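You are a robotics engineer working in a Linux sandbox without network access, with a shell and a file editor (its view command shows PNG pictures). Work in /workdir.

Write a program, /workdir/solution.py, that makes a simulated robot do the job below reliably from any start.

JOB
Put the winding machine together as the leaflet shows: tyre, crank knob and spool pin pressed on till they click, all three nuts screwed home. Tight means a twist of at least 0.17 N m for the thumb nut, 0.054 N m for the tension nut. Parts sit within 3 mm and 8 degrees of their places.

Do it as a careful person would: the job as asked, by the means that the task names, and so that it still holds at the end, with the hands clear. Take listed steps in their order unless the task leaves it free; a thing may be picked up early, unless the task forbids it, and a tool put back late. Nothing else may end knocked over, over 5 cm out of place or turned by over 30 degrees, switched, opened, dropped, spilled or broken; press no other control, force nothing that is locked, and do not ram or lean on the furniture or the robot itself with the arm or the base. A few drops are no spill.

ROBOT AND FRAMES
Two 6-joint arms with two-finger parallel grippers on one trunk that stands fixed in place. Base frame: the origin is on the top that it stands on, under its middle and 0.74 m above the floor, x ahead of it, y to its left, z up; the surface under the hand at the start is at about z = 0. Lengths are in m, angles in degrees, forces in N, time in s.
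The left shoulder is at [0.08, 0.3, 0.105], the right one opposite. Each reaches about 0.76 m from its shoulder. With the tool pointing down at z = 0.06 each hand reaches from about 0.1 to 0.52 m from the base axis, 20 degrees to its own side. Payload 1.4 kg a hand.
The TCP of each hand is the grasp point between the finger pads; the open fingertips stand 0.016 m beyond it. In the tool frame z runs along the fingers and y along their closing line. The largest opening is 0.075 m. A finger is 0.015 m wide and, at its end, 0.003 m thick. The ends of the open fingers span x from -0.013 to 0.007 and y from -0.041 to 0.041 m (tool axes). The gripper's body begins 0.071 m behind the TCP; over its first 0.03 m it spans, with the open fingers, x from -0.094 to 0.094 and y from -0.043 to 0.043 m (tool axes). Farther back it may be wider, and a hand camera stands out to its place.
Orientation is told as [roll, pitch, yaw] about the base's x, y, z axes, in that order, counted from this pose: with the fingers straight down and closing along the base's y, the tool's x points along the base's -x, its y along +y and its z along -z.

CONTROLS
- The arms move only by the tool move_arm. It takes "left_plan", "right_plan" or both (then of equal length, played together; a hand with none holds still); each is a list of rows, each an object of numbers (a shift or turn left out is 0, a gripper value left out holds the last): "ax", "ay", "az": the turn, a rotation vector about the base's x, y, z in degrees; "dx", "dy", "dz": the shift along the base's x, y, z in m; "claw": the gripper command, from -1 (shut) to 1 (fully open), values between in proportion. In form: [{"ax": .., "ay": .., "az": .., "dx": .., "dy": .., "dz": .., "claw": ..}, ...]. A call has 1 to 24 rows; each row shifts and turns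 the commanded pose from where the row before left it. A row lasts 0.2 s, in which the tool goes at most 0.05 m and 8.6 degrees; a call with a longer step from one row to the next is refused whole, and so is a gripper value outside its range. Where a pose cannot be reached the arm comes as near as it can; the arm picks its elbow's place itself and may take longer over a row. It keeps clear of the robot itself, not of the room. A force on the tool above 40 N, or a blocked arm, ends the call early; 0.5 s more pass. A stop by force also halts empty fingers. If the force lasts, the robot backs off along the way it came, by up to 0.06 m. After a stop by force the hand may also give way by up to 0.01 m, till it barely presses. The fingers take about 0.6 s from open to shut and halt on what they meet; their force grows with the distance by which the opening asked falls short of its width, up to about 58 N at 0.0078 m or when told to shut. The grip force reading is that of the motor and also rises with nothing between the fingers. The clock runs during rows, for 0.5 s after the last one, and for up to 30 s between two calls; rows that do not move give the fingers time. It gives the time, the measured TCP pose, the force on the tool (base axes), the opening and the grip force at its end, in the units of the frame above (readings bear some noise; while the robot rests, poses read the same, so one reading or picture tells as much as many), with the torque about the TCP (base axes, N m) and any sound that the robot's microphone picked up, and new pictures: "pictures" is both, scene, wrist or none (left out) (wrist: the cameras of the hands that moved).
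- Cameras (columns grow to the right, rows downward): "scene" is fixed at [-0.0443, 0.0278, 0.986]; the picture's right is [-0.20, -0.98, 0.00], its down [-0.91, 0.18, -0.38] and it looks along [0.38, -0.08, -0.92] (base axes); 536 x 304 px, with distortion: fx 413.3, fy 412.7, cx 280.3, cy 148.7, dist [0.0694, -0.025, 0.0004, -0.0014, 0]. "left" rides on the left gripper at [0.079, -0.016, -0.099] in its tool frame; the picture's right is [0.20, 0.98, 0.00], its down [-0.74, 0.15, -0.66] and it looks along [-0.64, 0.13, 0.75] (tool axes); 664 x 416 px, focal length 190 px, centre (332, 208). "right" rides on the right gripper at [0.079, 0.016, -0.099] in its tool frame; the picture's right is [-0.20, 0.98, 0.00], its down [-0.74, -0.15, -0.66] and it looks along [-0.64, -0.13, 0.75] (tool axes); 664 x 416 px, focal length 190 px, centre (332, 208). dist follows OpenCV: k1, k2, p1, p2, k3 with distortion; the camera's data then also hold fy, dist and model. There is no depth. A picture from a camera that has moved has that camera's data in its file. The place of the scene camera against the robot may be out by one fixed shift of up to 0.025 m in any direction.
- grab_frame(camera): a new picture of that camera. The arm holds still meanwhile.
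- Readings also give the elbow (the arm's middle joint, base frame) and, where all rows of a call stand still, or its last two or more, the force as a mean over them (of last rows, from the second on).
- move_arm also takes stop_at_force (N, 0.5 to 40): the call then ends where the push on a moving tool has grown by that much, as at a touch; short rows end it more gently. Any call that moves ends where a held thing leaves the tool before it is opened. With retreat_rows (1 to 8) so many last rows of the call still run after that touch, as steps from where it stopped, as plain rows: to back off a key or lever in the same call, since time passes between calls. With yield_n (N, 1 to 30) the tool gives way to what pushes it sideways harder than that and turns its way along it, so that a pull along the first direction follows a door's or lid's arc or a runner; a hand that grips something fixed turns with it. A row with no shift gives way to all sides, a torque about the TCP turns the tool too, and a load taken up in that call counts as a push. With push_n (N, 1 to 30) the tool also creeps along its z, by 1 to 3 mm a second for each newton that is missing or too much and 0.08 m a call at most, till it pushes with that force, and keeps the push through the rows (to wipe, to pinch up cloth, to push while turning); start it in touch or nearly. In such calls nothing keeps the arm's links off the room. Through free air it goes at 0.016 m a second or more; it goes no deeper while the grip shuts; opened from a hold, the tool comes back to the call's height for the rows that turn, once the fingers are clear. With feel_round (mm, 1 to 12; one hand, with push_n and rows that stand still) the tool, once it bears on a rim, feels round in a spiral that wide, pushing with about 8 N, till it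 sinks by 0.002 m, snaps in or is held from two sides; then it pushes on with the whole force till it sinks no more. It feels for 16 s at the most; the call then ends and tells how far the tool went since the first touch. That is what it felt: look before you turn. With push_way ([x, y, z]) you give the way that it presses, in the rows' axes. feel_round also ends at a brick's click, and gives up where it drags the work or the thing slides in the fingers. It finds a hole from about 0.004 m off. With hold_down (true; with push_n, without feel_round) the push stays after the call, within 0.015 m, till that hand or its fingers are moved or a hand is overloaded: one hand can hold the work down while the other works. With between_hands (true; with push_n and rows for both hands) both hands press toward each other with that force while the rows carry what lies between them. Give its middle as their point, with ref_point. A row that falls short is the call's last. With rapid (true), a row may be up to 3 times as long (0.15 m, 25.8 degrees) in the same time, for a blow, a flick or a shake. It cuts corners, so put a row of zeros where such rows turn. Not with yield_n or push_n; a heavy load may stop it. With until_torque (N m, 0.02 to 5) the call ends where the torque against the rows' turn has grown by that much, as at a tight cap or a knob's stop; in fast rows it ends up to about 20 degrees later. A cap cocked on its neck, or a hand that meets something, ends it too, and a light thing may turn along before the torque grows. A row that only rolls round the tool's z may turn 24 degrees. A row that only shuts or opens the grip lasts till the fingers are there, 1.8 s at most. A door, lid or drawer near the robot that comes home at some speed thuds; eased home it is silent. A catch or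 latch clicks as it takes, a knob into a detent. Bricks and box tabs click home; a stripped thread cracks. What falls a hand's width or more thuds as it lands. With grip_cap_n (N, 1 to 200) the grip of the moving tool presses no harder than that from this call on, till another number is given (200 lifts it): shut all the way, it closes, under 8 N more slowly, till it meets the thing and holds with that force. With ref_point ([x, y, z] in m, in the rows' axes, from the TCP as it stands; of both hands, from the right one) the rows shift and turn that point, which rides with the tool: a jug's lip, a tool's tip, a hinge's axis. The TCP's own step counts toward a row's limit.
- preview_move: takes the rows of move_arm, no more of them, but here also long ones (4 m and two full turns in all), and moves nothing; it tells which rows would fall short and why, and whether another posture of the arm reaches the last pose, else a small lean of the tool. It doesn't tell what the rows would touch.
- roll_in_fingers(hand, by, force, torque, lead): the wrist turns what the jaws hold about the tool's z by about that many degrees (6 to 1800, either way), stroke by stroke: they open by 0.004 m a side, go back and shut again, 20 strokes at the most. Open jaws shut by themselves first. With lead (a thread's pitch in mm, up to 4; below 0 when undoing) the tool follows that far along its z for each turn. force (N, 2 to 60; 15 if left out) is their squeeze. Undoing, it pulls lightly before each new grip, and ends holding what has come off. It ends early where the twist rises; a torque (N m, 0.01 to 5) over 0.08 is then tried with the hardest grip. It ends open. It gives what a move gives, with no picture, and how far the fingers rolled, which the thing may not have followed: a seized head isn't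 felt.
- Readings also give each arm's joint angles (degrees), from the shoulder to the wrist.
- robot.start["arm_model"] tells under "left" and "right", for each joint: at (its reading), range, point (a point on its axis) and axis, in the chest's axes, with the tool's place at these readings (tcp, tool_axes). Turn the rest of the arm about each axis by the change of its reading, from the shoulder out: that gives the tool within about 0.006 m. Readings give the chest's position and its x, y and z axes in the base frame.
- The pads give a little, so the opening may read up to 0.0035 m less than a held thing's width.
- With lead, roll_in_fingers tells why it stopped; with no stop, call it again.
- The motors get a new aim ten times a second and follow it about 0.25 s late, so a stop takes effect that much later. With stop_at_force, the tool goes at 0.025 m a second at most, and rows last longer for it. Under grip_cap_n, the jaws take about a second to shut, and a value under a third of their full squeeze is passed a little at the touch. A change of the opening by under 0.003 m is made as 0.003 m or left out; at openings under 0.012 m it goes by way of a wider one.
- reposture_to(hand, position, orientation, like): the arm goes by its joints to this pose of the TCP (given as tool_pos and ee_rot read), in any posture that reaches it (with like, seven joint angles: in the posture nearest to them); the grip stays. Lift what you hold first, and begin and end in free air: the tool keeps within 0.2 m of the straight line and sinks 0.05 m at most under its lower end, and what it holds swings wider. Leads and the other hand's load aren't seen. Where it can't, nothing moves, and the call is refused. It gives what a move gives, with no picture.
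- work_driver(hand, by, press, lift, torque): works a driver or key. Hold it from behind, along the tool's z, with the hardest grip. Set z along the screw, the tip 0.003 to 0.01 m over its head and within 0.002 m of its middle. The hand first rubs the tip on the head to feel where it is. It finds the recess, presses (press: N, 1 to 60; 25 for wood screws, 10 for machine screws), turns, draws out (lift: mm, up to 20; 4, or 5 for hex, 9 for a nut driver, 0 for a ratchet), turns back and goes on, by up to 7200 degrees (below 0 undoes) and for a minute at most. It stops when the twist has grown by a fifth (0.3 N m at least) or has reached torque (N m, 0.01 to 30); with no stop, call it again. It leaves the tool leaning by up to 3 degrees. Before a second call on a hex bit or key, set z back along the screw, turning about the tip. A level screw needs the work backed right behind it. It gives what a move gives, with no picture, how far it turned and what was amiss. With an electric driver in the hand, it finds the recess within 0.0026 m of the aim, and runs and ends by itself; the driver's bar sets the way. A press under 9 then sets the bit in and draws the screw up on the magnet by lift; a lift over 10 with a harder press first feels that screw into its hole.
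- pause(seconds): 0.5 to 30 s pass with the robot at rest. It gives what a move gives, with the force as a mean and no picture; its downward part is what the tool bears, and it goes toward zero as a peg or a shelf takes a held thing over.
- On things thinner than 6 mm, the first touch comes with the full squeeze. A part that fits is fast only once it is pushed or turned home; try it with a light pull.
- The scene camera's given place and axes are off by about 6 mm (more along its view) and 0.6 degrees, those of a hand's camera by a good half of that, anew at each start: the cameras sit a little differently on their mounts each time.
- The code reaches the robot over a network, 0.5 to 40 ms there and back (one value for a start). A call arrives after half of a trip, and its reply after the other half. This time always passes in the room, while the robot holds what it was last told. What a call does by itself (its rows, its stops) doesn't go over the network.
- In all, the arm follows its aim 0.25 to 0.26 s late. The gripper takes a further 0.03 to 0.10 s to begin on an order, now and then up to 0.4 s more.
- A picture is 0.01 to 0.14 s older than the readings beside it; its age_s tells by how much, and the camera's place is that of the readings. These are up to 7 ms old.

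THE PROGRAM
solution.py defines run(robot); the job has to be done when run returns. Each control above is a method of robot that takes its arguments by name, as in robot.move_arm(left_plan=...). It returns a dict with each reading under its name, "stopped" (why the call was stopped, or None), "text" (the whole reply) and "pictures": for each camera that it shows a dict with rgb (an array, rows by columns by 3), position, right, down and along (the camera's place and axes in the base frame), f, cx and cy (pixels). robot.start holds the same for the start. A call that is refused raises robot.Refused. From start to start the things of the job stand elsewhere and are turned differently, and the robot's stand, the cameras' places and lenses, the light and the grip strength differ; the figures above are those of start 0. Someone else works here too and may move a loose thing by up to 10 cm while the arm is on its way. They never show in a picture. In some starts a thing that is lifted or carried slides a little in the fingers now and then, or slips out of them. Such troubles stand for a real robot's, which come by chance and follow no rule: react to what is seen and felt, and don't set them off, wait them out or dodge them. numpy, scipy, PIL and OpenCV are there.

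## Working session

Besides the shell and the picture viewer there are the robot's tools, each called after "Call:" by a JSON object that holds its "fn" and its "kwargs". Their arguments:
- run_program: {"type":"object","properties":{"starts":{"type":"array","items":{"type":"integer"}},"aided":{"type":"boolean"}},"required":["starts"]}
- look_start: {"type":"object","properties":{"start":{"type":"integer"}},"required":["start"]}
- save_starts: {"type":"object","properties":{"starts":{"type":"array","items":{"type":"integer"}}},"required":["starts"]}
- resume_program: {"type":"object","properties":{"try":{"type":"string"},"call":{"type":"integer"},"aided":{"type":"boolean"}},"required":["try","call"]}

Start 0 reads:
time: 0.0
left_tool_pos: [0.3932, 0.2967, 0.1096]
left_ee_rot: [-0.2, 2.3, 0.0]
left_force: [-0.5, -0.1, 0.6]
left_ft_torque: [0.0, 0.01, 0.01]
left_width: 0.0751
left_gripper_force: 0.1
left_joint angles: [0.4, 25.7, 0.0, 76.9, 79.7, 89.7, 0.4]
left_elbow: [0.1952, 0.2988, 0.343]
right_tool_pos: [0.399, -0.2966, 0.1172]
right_ee_rot: [0.3, 1.7, 0.1]
right_force: [-0.6, 0.3, -0.9]
right_ft_torque: [0.0, -0.03, -0.02]
right_width: 0.0751
right_gripper_force: 0.1
right_joint angles: [0.4, 26.6, 0.0, 73.7, 81.3, 89.7, 0.3]
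right_elbow: [0.1981, -0.2989, 0.3412]
chest position: [0.0001, 0.0001, 0.105]
chest axes: [[1.0, 0.0, 0.0], [0.0, 1.0, 0.0], [0.0, 0.0, 1.0]]
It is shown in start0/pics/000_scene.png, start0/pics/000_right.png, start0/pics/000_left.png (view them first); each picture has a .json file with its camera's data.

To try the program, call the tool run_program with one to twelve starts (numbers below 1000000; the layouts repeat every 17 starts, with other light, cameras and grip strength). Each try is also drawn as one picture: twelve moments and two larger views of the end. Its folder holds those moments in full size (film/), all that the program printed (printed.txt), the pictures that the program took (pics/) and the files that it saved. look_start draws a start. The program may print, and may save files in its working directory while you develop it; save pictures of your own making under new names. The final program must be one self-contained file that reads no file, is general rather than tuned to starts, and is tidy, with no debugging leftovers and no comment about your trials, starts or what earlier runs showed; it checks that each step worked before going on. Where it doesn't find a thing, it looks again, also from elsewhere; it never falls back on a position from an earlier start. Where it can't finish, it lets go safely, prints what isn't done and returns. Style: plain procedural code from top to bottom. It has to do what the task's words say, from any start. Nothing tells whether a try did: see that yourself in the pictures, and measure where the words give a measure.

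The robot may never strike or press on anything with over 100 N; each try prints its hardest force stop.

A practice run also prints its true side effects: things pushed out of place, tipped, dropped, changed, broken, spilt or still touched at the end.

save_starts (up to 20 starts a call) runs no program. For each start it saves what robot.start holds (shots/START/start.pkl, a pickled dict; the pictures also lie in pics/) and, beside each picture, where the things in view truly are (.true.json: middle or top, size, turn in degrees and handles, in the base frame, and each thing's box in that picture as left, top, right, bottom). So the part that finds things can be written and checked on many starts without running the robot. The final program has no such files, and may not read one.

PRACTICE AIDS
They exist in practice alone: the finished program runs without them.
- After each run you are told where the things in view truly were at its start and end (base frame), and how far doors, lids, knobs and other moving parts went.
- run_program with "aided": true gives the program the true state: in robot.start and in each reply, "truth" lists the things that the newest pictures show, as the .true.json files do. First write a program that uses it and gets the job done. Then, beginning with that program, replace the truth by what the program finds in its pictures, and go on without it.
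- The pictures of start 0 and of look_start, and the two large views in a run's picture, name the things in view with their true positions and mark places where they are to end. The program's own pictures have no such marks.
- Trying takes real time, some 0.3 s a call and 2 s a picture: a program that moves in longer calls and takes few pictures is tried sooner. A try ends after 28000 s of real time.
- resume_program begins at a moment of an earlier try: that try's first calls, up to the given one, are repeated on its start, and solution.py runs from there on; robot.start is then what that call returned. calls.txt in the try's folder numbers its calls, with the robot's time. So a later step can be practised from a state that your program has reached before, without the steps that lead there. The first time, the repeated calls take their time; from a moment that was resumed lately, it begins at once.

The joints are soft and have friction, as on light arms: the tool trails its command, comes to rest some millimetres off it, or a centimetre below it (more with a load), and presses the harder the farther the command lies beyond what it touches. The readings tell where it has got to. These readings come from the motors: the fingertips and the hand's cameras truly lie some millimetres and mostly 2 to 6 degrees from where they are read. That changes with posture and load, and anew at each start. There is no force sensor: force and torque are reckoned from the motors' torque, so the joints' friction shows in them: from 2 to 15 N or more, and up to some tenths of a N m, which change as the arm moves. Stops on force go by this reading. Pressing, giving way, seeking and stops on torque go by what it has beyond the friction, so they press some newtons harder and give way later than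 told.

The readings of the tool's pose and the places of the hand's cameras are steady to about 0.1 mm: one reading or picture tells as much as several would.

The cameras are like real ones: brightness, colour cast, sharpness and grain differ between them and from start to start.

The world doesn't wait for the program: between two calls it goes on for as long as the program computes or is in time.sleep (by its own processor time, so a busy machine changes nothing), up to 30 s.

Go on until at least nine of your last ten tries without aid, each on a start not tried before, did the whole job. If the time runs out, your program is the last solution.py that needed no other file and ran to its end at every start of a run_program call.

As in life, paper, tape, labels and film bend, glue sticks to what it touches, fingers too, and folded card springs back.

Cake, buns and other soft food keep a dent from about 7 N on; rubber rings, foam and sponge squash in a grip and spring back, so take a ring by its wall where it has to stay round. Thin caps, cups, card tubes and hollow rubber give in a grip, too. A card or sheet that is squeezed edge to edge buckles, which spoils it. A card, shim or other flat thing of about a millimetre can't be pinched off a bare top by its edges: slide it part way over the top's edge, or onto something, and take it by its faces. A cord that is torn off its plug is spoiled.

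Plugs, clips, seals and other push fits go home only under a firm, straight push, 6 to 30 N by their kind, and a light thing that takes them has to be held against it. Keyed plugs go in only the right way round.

```bash
cd /workdir; ls -laR . | head -60; cat start0/pics/*.json; nproc; free -g; python3 -V; python3 -c "import numpy, scipy, cv2, PIL; print(numpy.__version__, scipy.__version__, cv2.__version__, PIL.__version__)"; pip list 2>/dev/null
```

```text
.:
total 16
drwxr-xr-x  4 agent agent 4096 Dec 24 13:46 .
drwxr-xr-x 22 root  root  4096 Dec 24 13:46 ..
drwxr-xr-x  2 agent agent 4096 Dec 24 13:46 pics
drwxr-xr-x  3 agent agent 4096 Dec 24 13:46 start0

./pics:
total 8
drwxr-xr-x 2 agent agent 4096 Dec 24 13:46 .
drwxr-xr-x 4 agent agent 4096 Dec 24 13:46 ..

./start0:
total 12
drwxr-xr-x 3 agent agent 4096 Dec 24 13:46 .
drwxr-xr-x 4 agent agent 4096 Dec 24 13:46 ..
drwxr-xr-x 2 agent agent 4096 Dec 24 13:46 pics

./start0/pics:
total 1100
drwxr-xr-x 2 agent agent   4096 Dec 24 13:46 .
drwxr-xr-x 3 agent agent   4096 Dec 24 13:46 ..
-rw-r--r-- 1 agent agent    197 Jan  1  1970 000_left.json
-rw-r--r-- 1 agent agent 417316 Jan  1  1970 000_left.png
-rw-r--r-- 1 agent agent    199 Jan  1  1970 000_right.json
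-rw-r--r-- 1 agent agent 418223 Jan  1  1970 000_right.png
-rw-r--r-- 1 agent agent    275 Jan  1  1970 000_scene.json
-rw-r--r-- 1 agent agent 263932 Jan  1  1970 000_scene.png
{"position": [0.3193, 0.2808, 0.212], "right": [-0.2057, 0.9786, 0.0047], "down": [0.7644, 0.1577, 0.6252], "along": [0.6111, 0.1321, -0.7804], "f": 190.5, "cx": 332.0, "cy": 208.0, "age_s": 0.139}{"position": [0.3222, -0.2792, 0.2195], "right": [0.1988, 0.98, -0.0008], "down": [0.7581, -0.1533, 0.6339], "along": [0.6212, -0.1267, -0.7734], "f": 190.5, "cx": 332.0, "cy": 208.0, "age_s": 0.134}{"position": [-0.0443, 0.0278, 0.986], "right": [-0.196, -0.9806, 0.0], "down": [-0.9053, 0.181, -0.3843], "along": [0.3768, -0.0753, -0.9232], "f": 413.3, "cx": 280.3, "cy": 148.7, "fy": 412.7, "dist": [0.0694, -0.025, 0.0004, -0.0014, 0], "model": "radial", "age_s": 0.116}2
               total        used        free      shared  buff/cache   available
Mem:               3           0           3           0           0           3
Swap:              0           0           0
Python 3.13.15
2.3.5 1.16.1 4.12.0 12.3.0
```

View /workdir/start0/pics/000_scene.png

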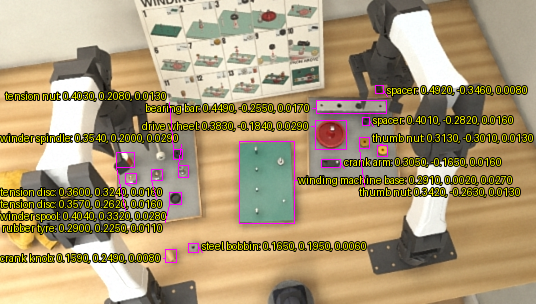

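View /workdir/start0/pics/000_right.png

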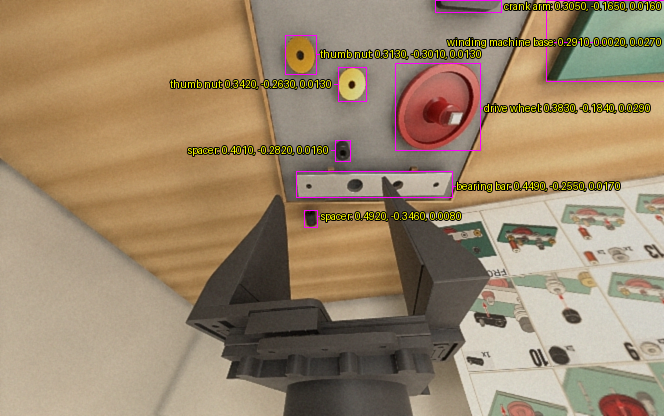

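View /workdir/start0/pics/000_left.png

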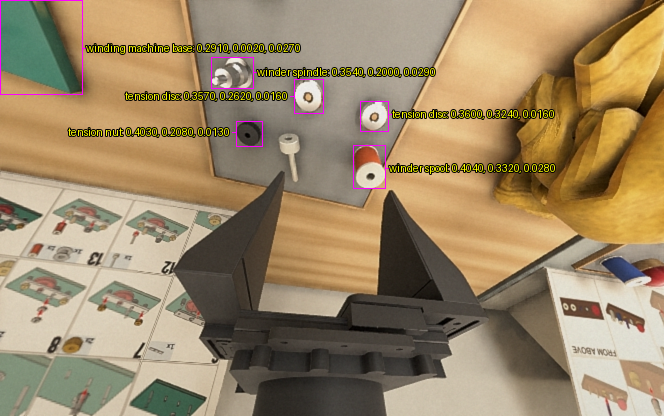

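Call:
{"fn": "save_starts", "kwargs": {"starts": [0,1,2,3,4,5,6,7,8,9,10,11,12,13,14,15,16]}}

```text
shots/0: start.pkl, pics/000_scene.true.json, pics/000_right.true.json, pics/000_left.true.json
shots/1: start.pkl, pics/000_scene.true.json, pics/000_right.true.json, pics/000_left.true.json
shots/2: start.pkl, pics/000_scene.true.json, pics/000_right.true.json, pics/000_left.true.json
shots/3: start.pkl, pics/000_scene.true.json, pics/000_right.true.json, pics/000_left.true.json
shots/4: start.pkl, pics/000_scene.true.json, pics/000_right.true.json, pics/000_left.true.json
shots/5: start.pkl, pics/000_scene.true.json, pics/000_right.true.json, pics/000_left.true.json
shots/6: start.pkl, pics/000_scene.true.json, pics/000_right.true.json, pics/000_left.true.json
shots/7: start.pkl, pics/000_scene.true.json, pics/000_right.true.json, pics/000_left.true.json
shots/8: start.pkl, pics/000_scene.true.json, pics/000_right.true.json, pics/000_left.true.json
shots/9: start.pkl, pics/000_scene.true.json, pics/000_right.true.json, pics/000_left.true.json
shots/10: start.pkl, pics/000_scene.true.json, pics/000_right.true.json, pics/000_left.true.json
shots/11: start.pkl, pics/000_scene.true.json, pics/000_right.true.json, pics/000_left.true.json
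shots/12: start.pkl, pics/000_scene.true.json, pics/000_right.true.json, pics/000_left.true.json
shots/13: start.pkl, pics/000_scene.true.json, pics/000_right.true.json, pics/000_left.true.json
shots/14: start.pkl, pics/000_scene.true.json, pics/000_right.true.json, pics/000_left.true.json
shots/15: start.pkl, pics/000_scene.true.json, pics/000_right.true.json, pics/000_left.true.json
shots/16: start.pkl, pics/000_scene.true.json, pics/000_right.true.json, pics/000_left.true.json
```

Call:
{"fn": "look_start", "kwargs": {"start": 1}}

```text
time: 0.0
left_tool_pos: [0.3975, 0.2964, 0.11]
left_ee_rot: [-0.3, 1.3, -0.1]
left_force: [-1.1, 0.5, -0.2]
left_ft_torque: [-0.05, 0.03, -0.04]
left_width: 0.075
left_gripper_force: 0.0
left_joint angles: [0.4, 25.8, 0.0, 76.5, 79.0, 89.7, 0.4]
left_elbow: [0.1949, 0.2992, 0.3429]
right_tool_pos: [0.3973, -0.2968, 0.1182]
right_ee_rot: [0.2, 2.1, -0.1]
right_force: [0.6, -0.8, 0.0]
right_ft_torque: [0.01, -0.02, 0.0]
right_width: 0.075
right_gripper_force: 0.1
right_joint angles: [0.4, 26.7, 0.0, 73.5, 82.0, 89.7, 0.4]
right_elbow: [0.1979, -0.2991, 0.3409]
chest position: [0.0001, 0.0001, 0.1051]
chest axes: [[1.0, 0.0, 0.0], [0.0, 1.0, 0.0], [0.0, 0.0, 1.0]]
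pictures: runs/002_start1/pics/000_scene.png, runs/002_start1/pics/000_right.png, runs/002_start1/pics/000_left.png
```

```bash
cd /workdir; ls -R shots/0 runs; cat shots/0/pics/000_scene.true.json; echo; cat shots/0/pics/000_left.true.json; echo; python3 -c "
import pickle
d=pickle.load(open('shots/0/start.pkl','rb'))
for k,v in d.items():
    if k=='pictures':
        for c,p in v.items():
            print(c,{a:(b if a!='rgb' else b.shape) for a,b in p.items()})
    else: print(k,repr(v))
"
```

```text
runs:
002_start1

runs/002_start1:
pics

runs/002_start1/pics:
000_left.json
000_left.png
000_right.json
000_right.png
000_scene.json
000_scene.png

shots/0:
pics
start.pkl

shots/0/pics:
000_left.json
000_left.png
000_left.true.json
000_right.json
000_right.png
000_right.true.json
000_scene.json
000_scene.png
000_scene.true.json
{"time_s": 0.0, "things": [{"name": "winding machine base", "centre": [0.291, 0.002, 0.027], "size": [0.204, 0.132, 0.053], "yaw": 171.0, "tilt": 0, "foot_top_z": [0.0, 0.053], "box": [239, 141, 294, 223]}, {"name": "winder spindle", "centre": [0.354, 0.2, 0.029], "size": [0.022, 0.021, 0.046], "yaw": -93.0, "tilt": 0, "foot_top_z": [0.006, 0.052], "box": [178, 165, 188, 177]}, {"name": "drive wheel", "centre": [0.383, -0.184, 0.029], "size": [0.076, 0.076, 0.046], "yaw": -102.0, "tilt": 0, "foot_top_z": [0.006, 0.052], "box": [315, 120, 346, 149]}, {"name": "spacer", "centre": [0.492, -0.346, 0.008], "size": [0.016, 0.015, 0.02], "yaw": 81.0, "tilt": 90, "foot_top_z": [-0.003, 0.019], "box": [375, 85, 383, 93]}, {"name": "spacer", "centre": [0.401, -0.282, 0.016], "size": [0.016, 0.015, 0.02], "yaw": -31.0, "tilt": 0, "foot_top_z": [0.006, 0.026], "box": [362, 117, 369, 125]}, {"name": "bearing bar", "centre": [0.449, -0.255, 0.017], "size":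 [0.182, 0.03, 0.008], "yaw": -102.0, "tilt": 0, "foot_top_z": [0.013, 0.021], "box": [316, 100, 386, 113]}, {"name": "crank arm", "centre": [0.305, -0.165, 0.016], "size": [0.045, 0.019, 0.019], "yaw": -102.0, "tilt": 0, "foot_top_z": [0.006, 0.025], "box": [321, 159, 340, 167]}, {"name": "steel bobbin", "centre": [0.165, 0.195, 0.006], "size": [0.02, 0.02, 0.012], "yaw": -102.0, "tilt": 0, "foot_top_z": [0.0, 0.012], "box": [188, 243, 198, 252]}, {"name": "tension disc", "centre": [0.36, 0.324, 0.016], "size": [0.026, 0.026, 0.006], "yaw": -93.0, "tilt": 0, "foot_top_z": [0.013, 0.019], "box": [125, 173, 136, 183]}, {"name": "tension disc", "centre": [0.357, 0.262, 0.016], "size": [0.026, 0.026, 0.006], "yaw": -93.0, "tilt": 0, "foot_top_z": [0.013, 0.019], "box": [151, 169, 162, 180]}, {"name": "winder spool", "centre": [0.404, 0.332, 0.028], "size": [0.028, 0.027, 0.043], "yaw": 17.0, "tilt": 0, "foot_top_z": [0.006, 0.049], "box": [116, 152, 134, 167]}, {"name": "rubber tyre", "centre": [0.29, 0.225, 0.011], "size": [0.026, 0.026, 0.01], "yaw": -76.0, "tilt": 0, "foot_top_z": [0.006, 0.016], "box": [169, 192, 181, 204]}, {"name": "thumb nut", "centre": [0.313, -0.301, 0.013], "size": [0.025, 0.025, 0.014], "yaw": 9.0, "tilt": 0, "foot_top_z": [0.006, 0.02], "box": [377, 145, 387, 156]}, {"name": "thumb nut", "centre": [0.342, -0.263, 0.013], "size": [0.025, 0.025, 0.014], "yaw": 164.0, "tilt": 0, "foot_top_z": [0.006, 0.02], "box": [359, 137, 369, 148]}, {"name": "crank knob", "centre": [0.159, 0.249, 0.008], "size": [0.017, 0.017, 0.028], "yaw": 117.0, "tilt": 89, "foot_top_z": [-0.002, 0.018], "box": [165, 249, 176, 262]}, {"name": "tension nut", "centre": [0.403, 0.208, 0.013], "size": [0.022, 0.022, 0.014], "yaw": -9.0, "tilt": 0, "foot_top_z": [0.006, 0.02], "box":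 [173, 149, 182, 159]}]}
{"time_s": 0.0, "things": [{"name": "winding machine base", "centre": [0.291, 0.002, 0.027], "size": [0.204, 0.132, 0.053], "yaw": 171.0, "tilt": 0, "foot_top_z": [0.0, 0.053], "box": [0, 0, 82, 94]}, {"name": "winder spindle", "centre": [0.354, 0.2, 0.029], "size": [0.022, 0.021, 0.046], "yaw": -93.0, "tilt": 0, "foot_top_z": [0.006, 0.052], "box": [211, 57, 253, 88]}, {"name": "drive wheel", "centre": [0.383, -0.184, 0.029], "size": [0.076, 0.076, 0.046], "yaw": -102.0, "tilt": 0, "foot_top_z": [0.006, 0.052]}, {"name": "spacer", "centre": [0.492, -0.346, 0.008], "size": [0.016, 0.015, 0.02], "yaw": 81.0, "tilt": 90, "foot_top_z": [-0.003, 0.019]}, {"name": "spacer", "centre": [0.401, -0.282, 0.016], "size": [0.016, 0.015, 0.02], "yaw": -31.0, "tilt": 0, "foot_top_z": [0.006, 0.026]}, {"name": "bearing bar", "centre": [0.449, -0.255, 0.017], "size": [0.182, 0.03, 0.008], "yaw": -102.0, "tilt": 0, "foot_top_z": [0.013, 0.021]}, {"name": "crank arm", "centre": [0.305, -0.165, 0.016], "size": [0.045, 0.019, 0.019], "yaw": -102.0, "tilt": 0, "foot_top_z": [0.006, 0.025]}, {"name": "steel bobbin", "centre": [0.165, 0.195, 0.006], "size": [0.02, 0.02, 0.012], "yaw": -102.0, "tilt": 0, "foot_top_z": [0.0, 0.012]}, {"name": "tension disc", "centre": [0.36, 0.324, 0.016], "size": [0.026, 0.026, 0.006], "yaw": -93.0, "tilt": 0, "foot_top_z": [0.013, 0.019], "box": [360, 101, 388, 131]}, {"name": "tension disc", "centre": [0.357, 0.262, 0.016], "size": [0.026, 0.026, 0.006], "yaw": -93.0, "tilt": 0, "foot_top_z": [0.013, 0.019], "box": [294, 79, 323, 113]}, {"name": "winder spool", "centre": [0.404, 0.332, 0.028], "size": [0.028, 0.027, 0.043], "yaw": 17.0, "tilt": 0, "foot_top_z": [0.006, 0.049], "box": [353, 145, 385, 188]}, {"name": "rubber tyre", "centre":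 [0.29, 0.225, 0.011], "size": [0.026, 0.026, 0.01], "yaw": -76.0, "tilt": 0, "foot_top_z": [0.006, 0.016]}, {"name": "thumb nut", "centre": [0.313, -0.301, 0.013], "size": [0.025, 0.025, 0.014], "yaw": 9.0, "tilt": 0, "foot_top_z": [0.006, 0.02]}, {"name": "thumb nut", "centre": [0.342, -0.263, 0.013], "size": [0.025, 0.025, 0.014], "yaw": 164.0, "tilt": 0, "foot_top_z": [0.006, 0.02]}, {"name": "crank knob", "centre": [0.159, 0.249, 0.008], "size": [0.017, 0.017, 0.028], "yaw": 117.0, "tilt": 89, "foot_top_z": [-0.002, 0.018]}, {"name": "tension nut", "centre": [0.403, 0.208, 0.013], "size": [0.022, 0.022, 0.014], "yaw": -9.0, "tilt": 0, "foot_top_z": [0.006, 0.02], "box": [236, 121, 262, 146]}]}
stopped None
text 'time: 0.0\nleft_tool_pos: [0.3932, 0.2967, 0.1096]\nleft_ee_rot: [-0.2, 2.3, 0.0]\nleft_force: [-0.5, -0.1, 0.6]\nleft_ft_torque: [0.0, 0.01, 0.01]\nleft_width: 0.0751\nleft_gripper_force: 0.1\nleft_joint angles: [0.4, 25.7, 0.0, 76.9, 79.7, 89.7, 0.4]\nleft_elbow: [0.1952, 0.2988, 0.343]\nright_tool_pos: [0.399, -0.2966, 0.1172]\nright_ee_rot: [0.3, 1.7, 0.1]\nright_force: [-0.6, 0.3, -0.9]\nright_ft_torque: [0.0, -0.03, -0.02]\nright_width: 0.0751\nright_gripper_force: 0.1\nright_joint angles: [0.4, 26.6, 0.0, 73.7, 81.3, 89.7, 0.3]\nright_elbow: [0.1981, -0.2989, 0.3412]\nchest position: [0.0001, 0.0001, 0.105]\nchest axes: [[1.0, 0.0, 0.0], [0.0, 1.0, 0.0], [0.0, 0.0, 1.0]]'
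time 0.0
left_tool_pos [0.3932, 0.2967, 0.1096]
left_ee_rot [-0.2, 2.3, 0.0]
left_force [-0.5, -0.1, 0.6]
left_ft_torque [0.0, 0.01, 0.01]
left_width 0.0751
left_gripper_force 0.1
left_joint angles [0.4, 25.7, 0.0, 76.9, 79.7, 89.7, 0.4]
left_elbow [0.1952, 0.2988, 0.343]
right_tool_pos [0.399, -0.2966, 0.1172]
right_ee_rot [0.3, 1.7, 0.1]
right_force [-0.6, 0.3, -0.9]
right_ft_torque [0.0, -0.03, -0.02]
right_width 0.0751
right_gripper_force 0.1
right_joint angles [0.4, 26.6, 0.0, 73.7, 81.3, 89.7, 0.3]
right_elbow [0.1981, -0.2989, 0.3412]
chest position [0.0001, 0.0001, 0.105]
chest axes [[1.0, 0.0, 0.0], [0.0, 1.0, 0.0], [0.0, 0.0, 1.0]]
scene {'position': array([-0.0443,  0.0278,  0.986 ]), 'right': array([-0.196 , -0.9806,  0.    ]), 'down': array([-0.9053,  0.181 , -0.3843]), 'along': array([ 0.3768, -0.0753, -0.9232]), 'f': 413.3, 'cx': 280.3, 'cy': 148.7, 'fy': 412.7, 'dist': array([ 0.0694, -0.025 ,  0.0004, -0.0014,  0.    ]), 'model': 'radial', 'age_s': 0.116, 'rgb': (304, 536, 3)}
right {'position': array([ 0.3222, -0.2792,  0.2195]), 'right': array([ 1.988e-01,  9.800e-01, -8.000e-04]), 'down': array([ 0.7581, -0.1533,  0.6339]), 'along': array([ 0.6212, -0.1267, -0.7734]), 'f': 190.5, 'cx': 332.0, 'cy': 208.0, 'age_s': 0.134, 'rgb': (416, 664, 3)}
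left {'position': array([0.3193, 0.2808, 0.212 ]), 'right': array([-0.2057,  0.9786,  0.0047]), 'down': array([0.7644, 0.1577, 0.6252]), 'along': array([ 0.6111,  0.1321, -0.7804]), 'f': 190.5, 'cx': 332.0, 'cy': 208.0, 'age_s': 0.139, 'rgb': (416, 664, 3)}
arm_model {'left': {'at': [0.42, 25.74, 0.0, 76.89, 79.71, 89.74, 0.41], 'range': [[-148.0, 173.0], [-88.0, 118.0], [0.0, 0.0], [2.0, 175.0], [-88.0, 88.0], [2.0, 178.0], [-118.0, 118.0]], 'point': [[0.06, 0.3, -0.0409], [0.08, 0.2998, 0.0], [0.08, 0.2998, 0.0], [0.1947, 0.299, 0.2378], [0.4468, 0.2971, 0.2428], [0.4833, 0.2969, 0.1673], [0.4424, 0.297, 0.1336]], 'axis': [[0.0, 0.0, -1.0], [0.0073, 1.0, 0.0], [0.0, 0.0, 0.0], [0.0073, 1.0, 0.0], [0.0073, 1.0, 0.0], [0.9991, -0.0073, -0.0408], [0.0408, 0.0043, 0.9992]], 'slides': [False, False, False, False, False, False, False], 'tcp': [0.3931, 0.2965, 0.0045], 'tool_axes': [[-0.9992, 0.0001, 0.0408], [-0.0001, 1.0, -0.0043], [-0.0408, -0.0043, -0.9992]]}, 'right': {'at': [0.4, 26.6, 0.0, 73.74, 81.31, 89.72, 0.32], 'range': [[-148.0, 173.0], [-88.0, 118.0], [0.0, 0.0], [2.0, 175.0], [-88.0, 88.0], [2.0, 178.0], [-118.0, 118.0]], 'point': [[0.06, -0.3, -0.0409], [0.08, -0.2998, 0.0], [0.08, -0.2998, 0.0], [0.1982, -0.299, 0.2361], [0.45, -0.2973, 0.2511], [0.4874, -0.2971, 0.176], [0.4469, -0.2972, 0.1419]], 'axis': [[0.0, 0.0, 1.0], [-0.0069, 1.0, 0.0], [0.0, 0.0, 0.0], [-0.0069, 1.0, 0.0], [-0.0069, 1.0, 0.0], [-0.9996, -0.0069, 0.0289], [-0.0289, 0.0047, -0.9996]], 'slides': [False, False, False, False, False, False, False], 'tcp': [0.3991, -0.2966, 0.0122], 'tool_axes': [[-0.9996, -0.0012, 0.0289], [-0.0011, 1.0, 0.0047], [-0.0289, 0.0047, -0.9996]]}}
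```

View /workdir/runs/002_start1/pics/000_scene.png

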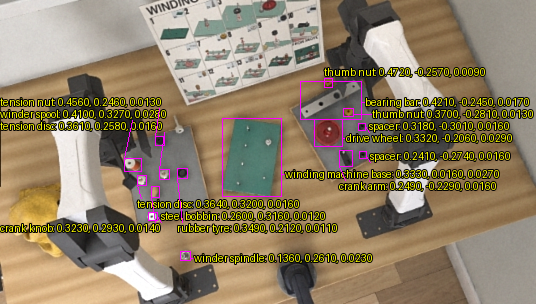

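```bash
cd /workdir; mkdir -p tmp; cat > tmp/mont.py <<'E'
import pickle, numpy as np, cv2
from PIL import Image
for part,(a,b) in enumerate([(0,6),(6,12),(12,17)]):
    ims=[]
    for s in range(a,b):
        d=pickle.load(open(f'shots/{s}/start.pkl','rb'))
        im=cv2.resize(d['pictures']['scene']['rgb'],None,fx=1.7,fy=1.7,interpolation=cv2.INTER_CUBIC)
        cv2.putText(im,str(s),(5,25),0,1,(255,0,0),2)
        ims.append(im)
    while len(ims)<6: ims.append(ims[0]*0)
    Image.fromarray(np.vstack([np.hstack(ims[i:i+2]) for i in range(0,6,2)])).save(f'tmp/m{part}.png')
E
python3 tmp/mont.py; python3 -c "
import json
for s in range(17):
    d=json.load(open(f'/workdir/shots/{s}/pics/000_scene.true.json'))
    print('START',s)
    print('; '.join('%s %.0f,%.0f,%.0f y%.0f t%.0f'%(t['name'].replace('winding machine ','').replace('winder ',''),*[1000*c for c in t['centre']],t['yaw'],t['tilt']) for t in d['things']))
"
```

```text
START 0
base 291,2,27 y171 t0; spindle 354,200,29 y-93 t0; drive wheel 383,-184,29 y-102 t0; spacer 492,-346,8 y81 t90; spacer 401,-282,16 y-31 t0; bearing bar 449,-255,17 y-102 t0; crank arm 305,-165,16 y-102 t0; steel bobbin 165,195,6 y-102 t0; tension disc 360,324,16 y-93 t0; tension disc 357,262,16 y-93 t0; spool 404,332,28 y17 t0; rubber tyre 290,225,11 y-76 t0; thumb nut 313,-301,13 y9 t0; thumb nut 342,-263,13 y164 t0; crank knob 159,249,8 y117 t89; tension nut 403,208,13 y-9 t0
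START 1
base 333,16,27 y153 t0; spindle 136,261,23 y-90 t0; drive wheel 332,-206,29 y-79 t0; spacer 241,-274,16 y22 t0; spacer 318,-301,16 y65 t0; bearing bar 421,-245,17 y-79 t0; crank arm 249,-229,16 y6 t0; steel bobbin 260,316,12 y114 t0; tension disc 364,320,16 y-92 t0; tension disc 361,258,16 y-92 t0; spool 410,327,28 y173 t0; rubber tyre 349,212,11 y35 t0; thumb nut 472,-257,9 y28 t16; thumb nut 370,-281,13 y-160 t0; crank knob 323,293,14 y63 t89; tension nut 456,246,13 y136 t0
START 2
base 353,118,27 y-107 t0; spindle 193,433,23 y-122 t0; drive wheel 348,-87,29 y-87 t0; spacer 452,-281,8 y11 t90; spacer 382,-223,16 y-66 t0; bearing bar 431,-138,17 y-87 t0; crank arm 268,-89,16 y-87 t0; steel bobbin 171,385,6 y-118 t0; tension disc 351,417,16 y-90 t0; tension disc 351,355,16 y-90 t0; spool 425,426,28 y-101 t0; rubber tyre 306,310,11 y-64 t0; thumb nut 256,-229,13 y-116 t0; thumb nut 315,-221,13 y149 t0; crank knob 201,340,8 y153 t89; tension nut 393,287,13 y57 t0
START 3
base 349,76,27 y-6 t0; spindle 153,263,23 y-143 t0; drive wheel 352,-135,29 y-90 t0; spacer 301,-288,16 y123 t0; spacer 362,-224,16 y-111 t0; bearing bar 432,-190,17 y-90 t0; crank arm 272,-133,16 y-90 t0; tension disc 347,362,16 y-90 t0; tension disc 347,300,16 y-90 t0; spool 426,378,28 y22 t0; rubber tyre 301,383,11 y-152 t0; thumb nut 247,-286,13 y-27 t0; thumb nut 214,-129,7 y123 t0; crank knob 278,321,14 y158 t89; tension nut 448,261,13 y-179 t0; spool pin 322,232,13 y-26 t99
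START 4
base 366,120,27 y-176 t0; spindle 304,426,29 y-67 t0; drive wheel 352,-90,29 y-90 t0; spacer 215,-146,10 y45 t0; spacer 285,-95,16 y-141 t0; bearing bar 432,-145,17 y-90 t0; crank arm 240,-227,16 y94 t0; steel bobbin 186,390,6 y91 t0; tension disc 354,405,16 y-92 t0; tension disc 352,343,16 y-92 t0; spool 247,267,28 y96 t0; rubber tyre 296,290,11 y7 t0; thumb nut 328,-169,13 y-98 t0; thumb nut 311,-228,13 y-123 t0; crank knob 296,331,14 y-148 t89; tension nut 453,301,13 y-129 t0
START 5
base 289,-4,27 y1 t0; spindle 267,238,29 y157 t0; drive wheel 344,-180,29 y-87 t0; spacer 339,-293,16 y83 t0; spacer 262,-321,16 y92 t0; bearing bar 427,-230,17 y-87 t0; crank arm 264,-182,16 y-87 t0; steel bobbin 309,251,12 y-163 t0; tension disc 347,312,16 y-90 t0; tension disc 347,250,16 y-90 t0; spool 403,311,28 y162 t0; rubber tyre 140,257,5 y-83 t0; thumb nut 279,-259,13 y-87 t0; thumb nut 313,-331,13 y-6 t0; crank knob 264,312,14 y144 t89; tension nut 437,198,13 y-73 t0
START 6
base 389,24,27 y16 t0; spindle 365,186,29 y-88 t0; drive wheel 321,-214,29 y-85 t0; spacer 233,-201,16 y-23 t0; spacer 364,-123,10 y-156 t0; bearing bar 406,-263,17 y-85 t0; crank arm 350,-334,16 y30 t0; steel bobbin 275,240,12 y71 t0; tension disc 361,310,16 y-88 t0; tension disc 363,248,16 y-88 t0; spool 439,313,28 y-88 t0; rubber tyre 151,247,5 y-173 t0; thumb nut 474,-283,7 y-81 t0; thumb nut 255,-331,13 y-50 t0; crank knob 163,320,8 y-168 t89; tension nut 271,172,13 y61 t0
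START 7
base 292,-23,27 y-177 t0; spindle 305,144,29 y110 t0; drive wheel 378,-229,29 y-108 t0; spacer 302,-244,16 y-40 t0; spacer 256,-300,16 y84 t0; bearing bar 450,-282,17 y-97 t0; crank arm 366,-359,16 y167 t0; steel bobbin 185,244,6 y-53 t0; tension disc 352,259,16 y-90 t0; tension disc 352,197,16 y-90 t0; spool 435,132,28 y-180 t0; rubber tyre 157,170,5 y138 t0; thumb nut 235,-249,7 y-141 t0; thumb nut 252,-352,13 y11 t0; crank knob 255,188,14 y-121 t89; tension nut 397,174,13 y65 t0
START 8
base 291,11,27 y-124 t0; spindle 277,334,29 y-25 t0; drive wheel 322,-196,29 y-87 t0; spacer 252,-325,16 y-175 t0; spacer 219,-253,16 y-96 t0; bearing bar 405,-247,17 y-87 t0; crank arm 242,-197,16 y-87 t0; steel bobbin 260,273,12 y96 t0; tension disc 347,312,16 y-90 t0; tension disc 347,250,16 y-90 t0; spool 433,249,28 y-134 t0; rubber tyre 245,212,11 y-176 t0; thumb nut 256,-274,13 y-87 t0; thumb nut 352,-314,13 y-169 t0; crank knob 173,210,8 y-160 t89; tension nut 377,196,13 y171 t0
START 9
base 299,13,27 y150 t0; spindle 361,185,29 y-87 t0; drive wheel 337,-168,29 y55 t0; spacer 322,-259,16 y-5 t0; spacer 386,-278,16 y104 t0; bearing bar 432,-231,17 y-86 t0; crank arm 248,-209,16 y-58 t0; steel bobbin 139,244,6 y-136 t0; tension disc 355,309,16 y-87 t0; tension disc 358,247,16 y-87 t0; spool 454,324,28 y118 t0; rubber tyre 136,199,5 y87 t0; thumb nut 284,-262,13 y-86 t0; thumb nut 294,-309,13 y-33 t0; crank knob 172,310,8 y136 t89; tension nut 266,159,13 y24 t0
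START 10
base 285,134,27 y10 t0; spindle 151,301,23 y-145 t0; drive wheel 370,-125,29 y-100 t0; spacer 280,-252,16 y-117 t0; spacer 309,-95,16 y-99 t0; bearing bar 440,-193,17 y-100 t0; crank arm 289,-155,16 y-93 t0; steel bobbin 254,400,12 y45 t0; tension disc 356,399,16 y-92 t0; tension disc 355,337,16 y-92 t0; spool 434,381,28 y20 t0; rubber tyre 196,407,5 y99 t0; thumb nut 218,-202,7 y-23 t0; thumb nut 324,-202,13 y65 t0; crank knob 302,415,14 y31 t89; tension nut 397,258,13 y-27 t0
START 11
base 341,16,27 y24 t0; spindle 216,329,23 y-155 t0; drive wheel 340,-201,29 y-83 t0; spacer 253,-324,16 y-8 t0; spacer 423,-391,8 y15 t90; bearing bar 426,-246,17 y-83 t0; crank arm 238,-214,16 y67 t0; steel bobbin 249,270,12 y-41 t0; tension disc 347,312,16 y-90 t0; tension disc 347,250,16 y-90 t0; spool 392,310,28 y-180 t0; rubber tyre 114,194,5 y-54 t0; thumb nut 383,-282,13 y30 t0; thumb nut 333,-336,13 y-142 t0; crank knob 303,272,14 y63 t89; tension nut 399,255,13 y-88 t0
START 12
base 298,96,27 y-95 t0; spindle 247,302,29 y-146 t0; drive wheel 352,-90,29 y-90 t0; spacer 320,-209,16 y144 t0; spacer 377,-269,10 y-80 t0; bearing bar 432,-145,17 y-90 t0; crank arm 367,-205,16 y112 t0; steel bobbin 262,371,12 y-19 t0; tension disc 347,412,16 y-90 t0; tension disc 347,350,16 y-90 t0; spool 431,427,28 y46 t0; rubber tyre 295,298,11 y-100 t0; thumb nut 248,-169,13 y24 t0; thumb nut 315,-159,13 y-4 t0; crank knob 166,352,8 y17 t89; tension nut 479,290,10 y103 t49
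START 13
base 342,-28,27 y160 t0; spindle 357,144,29 y-175 t0; drive wheel 356,-218,29 y-88 t0; spacer 336,-287,16 y-178 t0; spacer 251,-370,16 y-155 t0; bearing bar 438,-270,17 y-88 t0; steel bobbin 159,285,6 y-44 t0; tension disc 353,276,16 y-92 t0; tension disc 350,214,16 y-92 t0; spool 450,289,28 y-174 t0; rubber tyre 310,161,11 y-119 t0; thumb nut 289,-296,13 y-88 t0; thumb nut 352,-325,13 y140 t0; crank knob 220,230,8 y163 t89; tension nut 449,218,13 y136 t0; spool pin 397,261,13 y-48 t99
START 14
base 239,-89,27 y-28 t0; spindle 214,161,29 y30 t0; drive wheel 281,-284,29 y-88 t0; spacer 321,-413,16 y-154 t0; bearing bar 363,-335,17 y-88 t0; crank arm 205,-325,16 y-13 t0; steel bobbin 302,110,12 y126 t0; tension disc 297,212,16 y-90 t0; tension disc 297,150,16 y-90 t0; spool 375,212,28 y-90 t0; rubber tyre 84,155,5 y155 t0; thumb nut 295,-368,13 y60 t0; crank knob 139,119,8 y173 t89; tension nut 343,88,13 y-165 t0; spool pin 202,81,15 y154 t94; wheel tray 278,-339,7 y-88 t0
START 15
base 378,-39,27 y-24 t0; spindle 215,171,23 y78 t0; drive wheel 352,-240,29 y-90 t0; spacer 476,-314,10 y147 t0; spacer 289,-246,16 y66 t0; bearing bar 432,-295,17 y-90 t0; crank arm 246,-211,16 y-107 t0; steel bobbin 301,264,12 y73 t0; tension disc 347,262,16 y-90 t0; tension disc 347,200,16 y-90 t0; spool 405,262,28 y-13 t0; rubber tyre 300,150,11 y-118 t0; thumb nut 244,-307,13 y139 t0; thumb nut 254,-380,13 y96 t0; crank knob 135,170,8 y158 t89; tension nut 478,215,9 y-153 t26
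START 16
base 299,-10,27 y5 t0; spindle 162,244,23 y96 t0; drive wheel 352,-190,29 y-90 t0; spacer 219,-348,10 y-67 t0; spacer 473,-369,10 y-9 t0; bearing bar 432,-245,17 y-90 t0; crank arm 386,-332,16 y-111 t0; steel bobbin 277,324,12 y-85 t0; tension disc 352,330,16 y-85 t0; tension disc 357,268,16 y-85 t0; spool 430,337,28 y-85 t0; rubber tyre 154,302,5 y-81 t0; thumb nut 282,-265,13 y-90 t0; thumb nut 261,-320,13 y-54 t0; crank knob 264,193,14 y-81 t89; tension nut 458,191,13 y-44 t0
```

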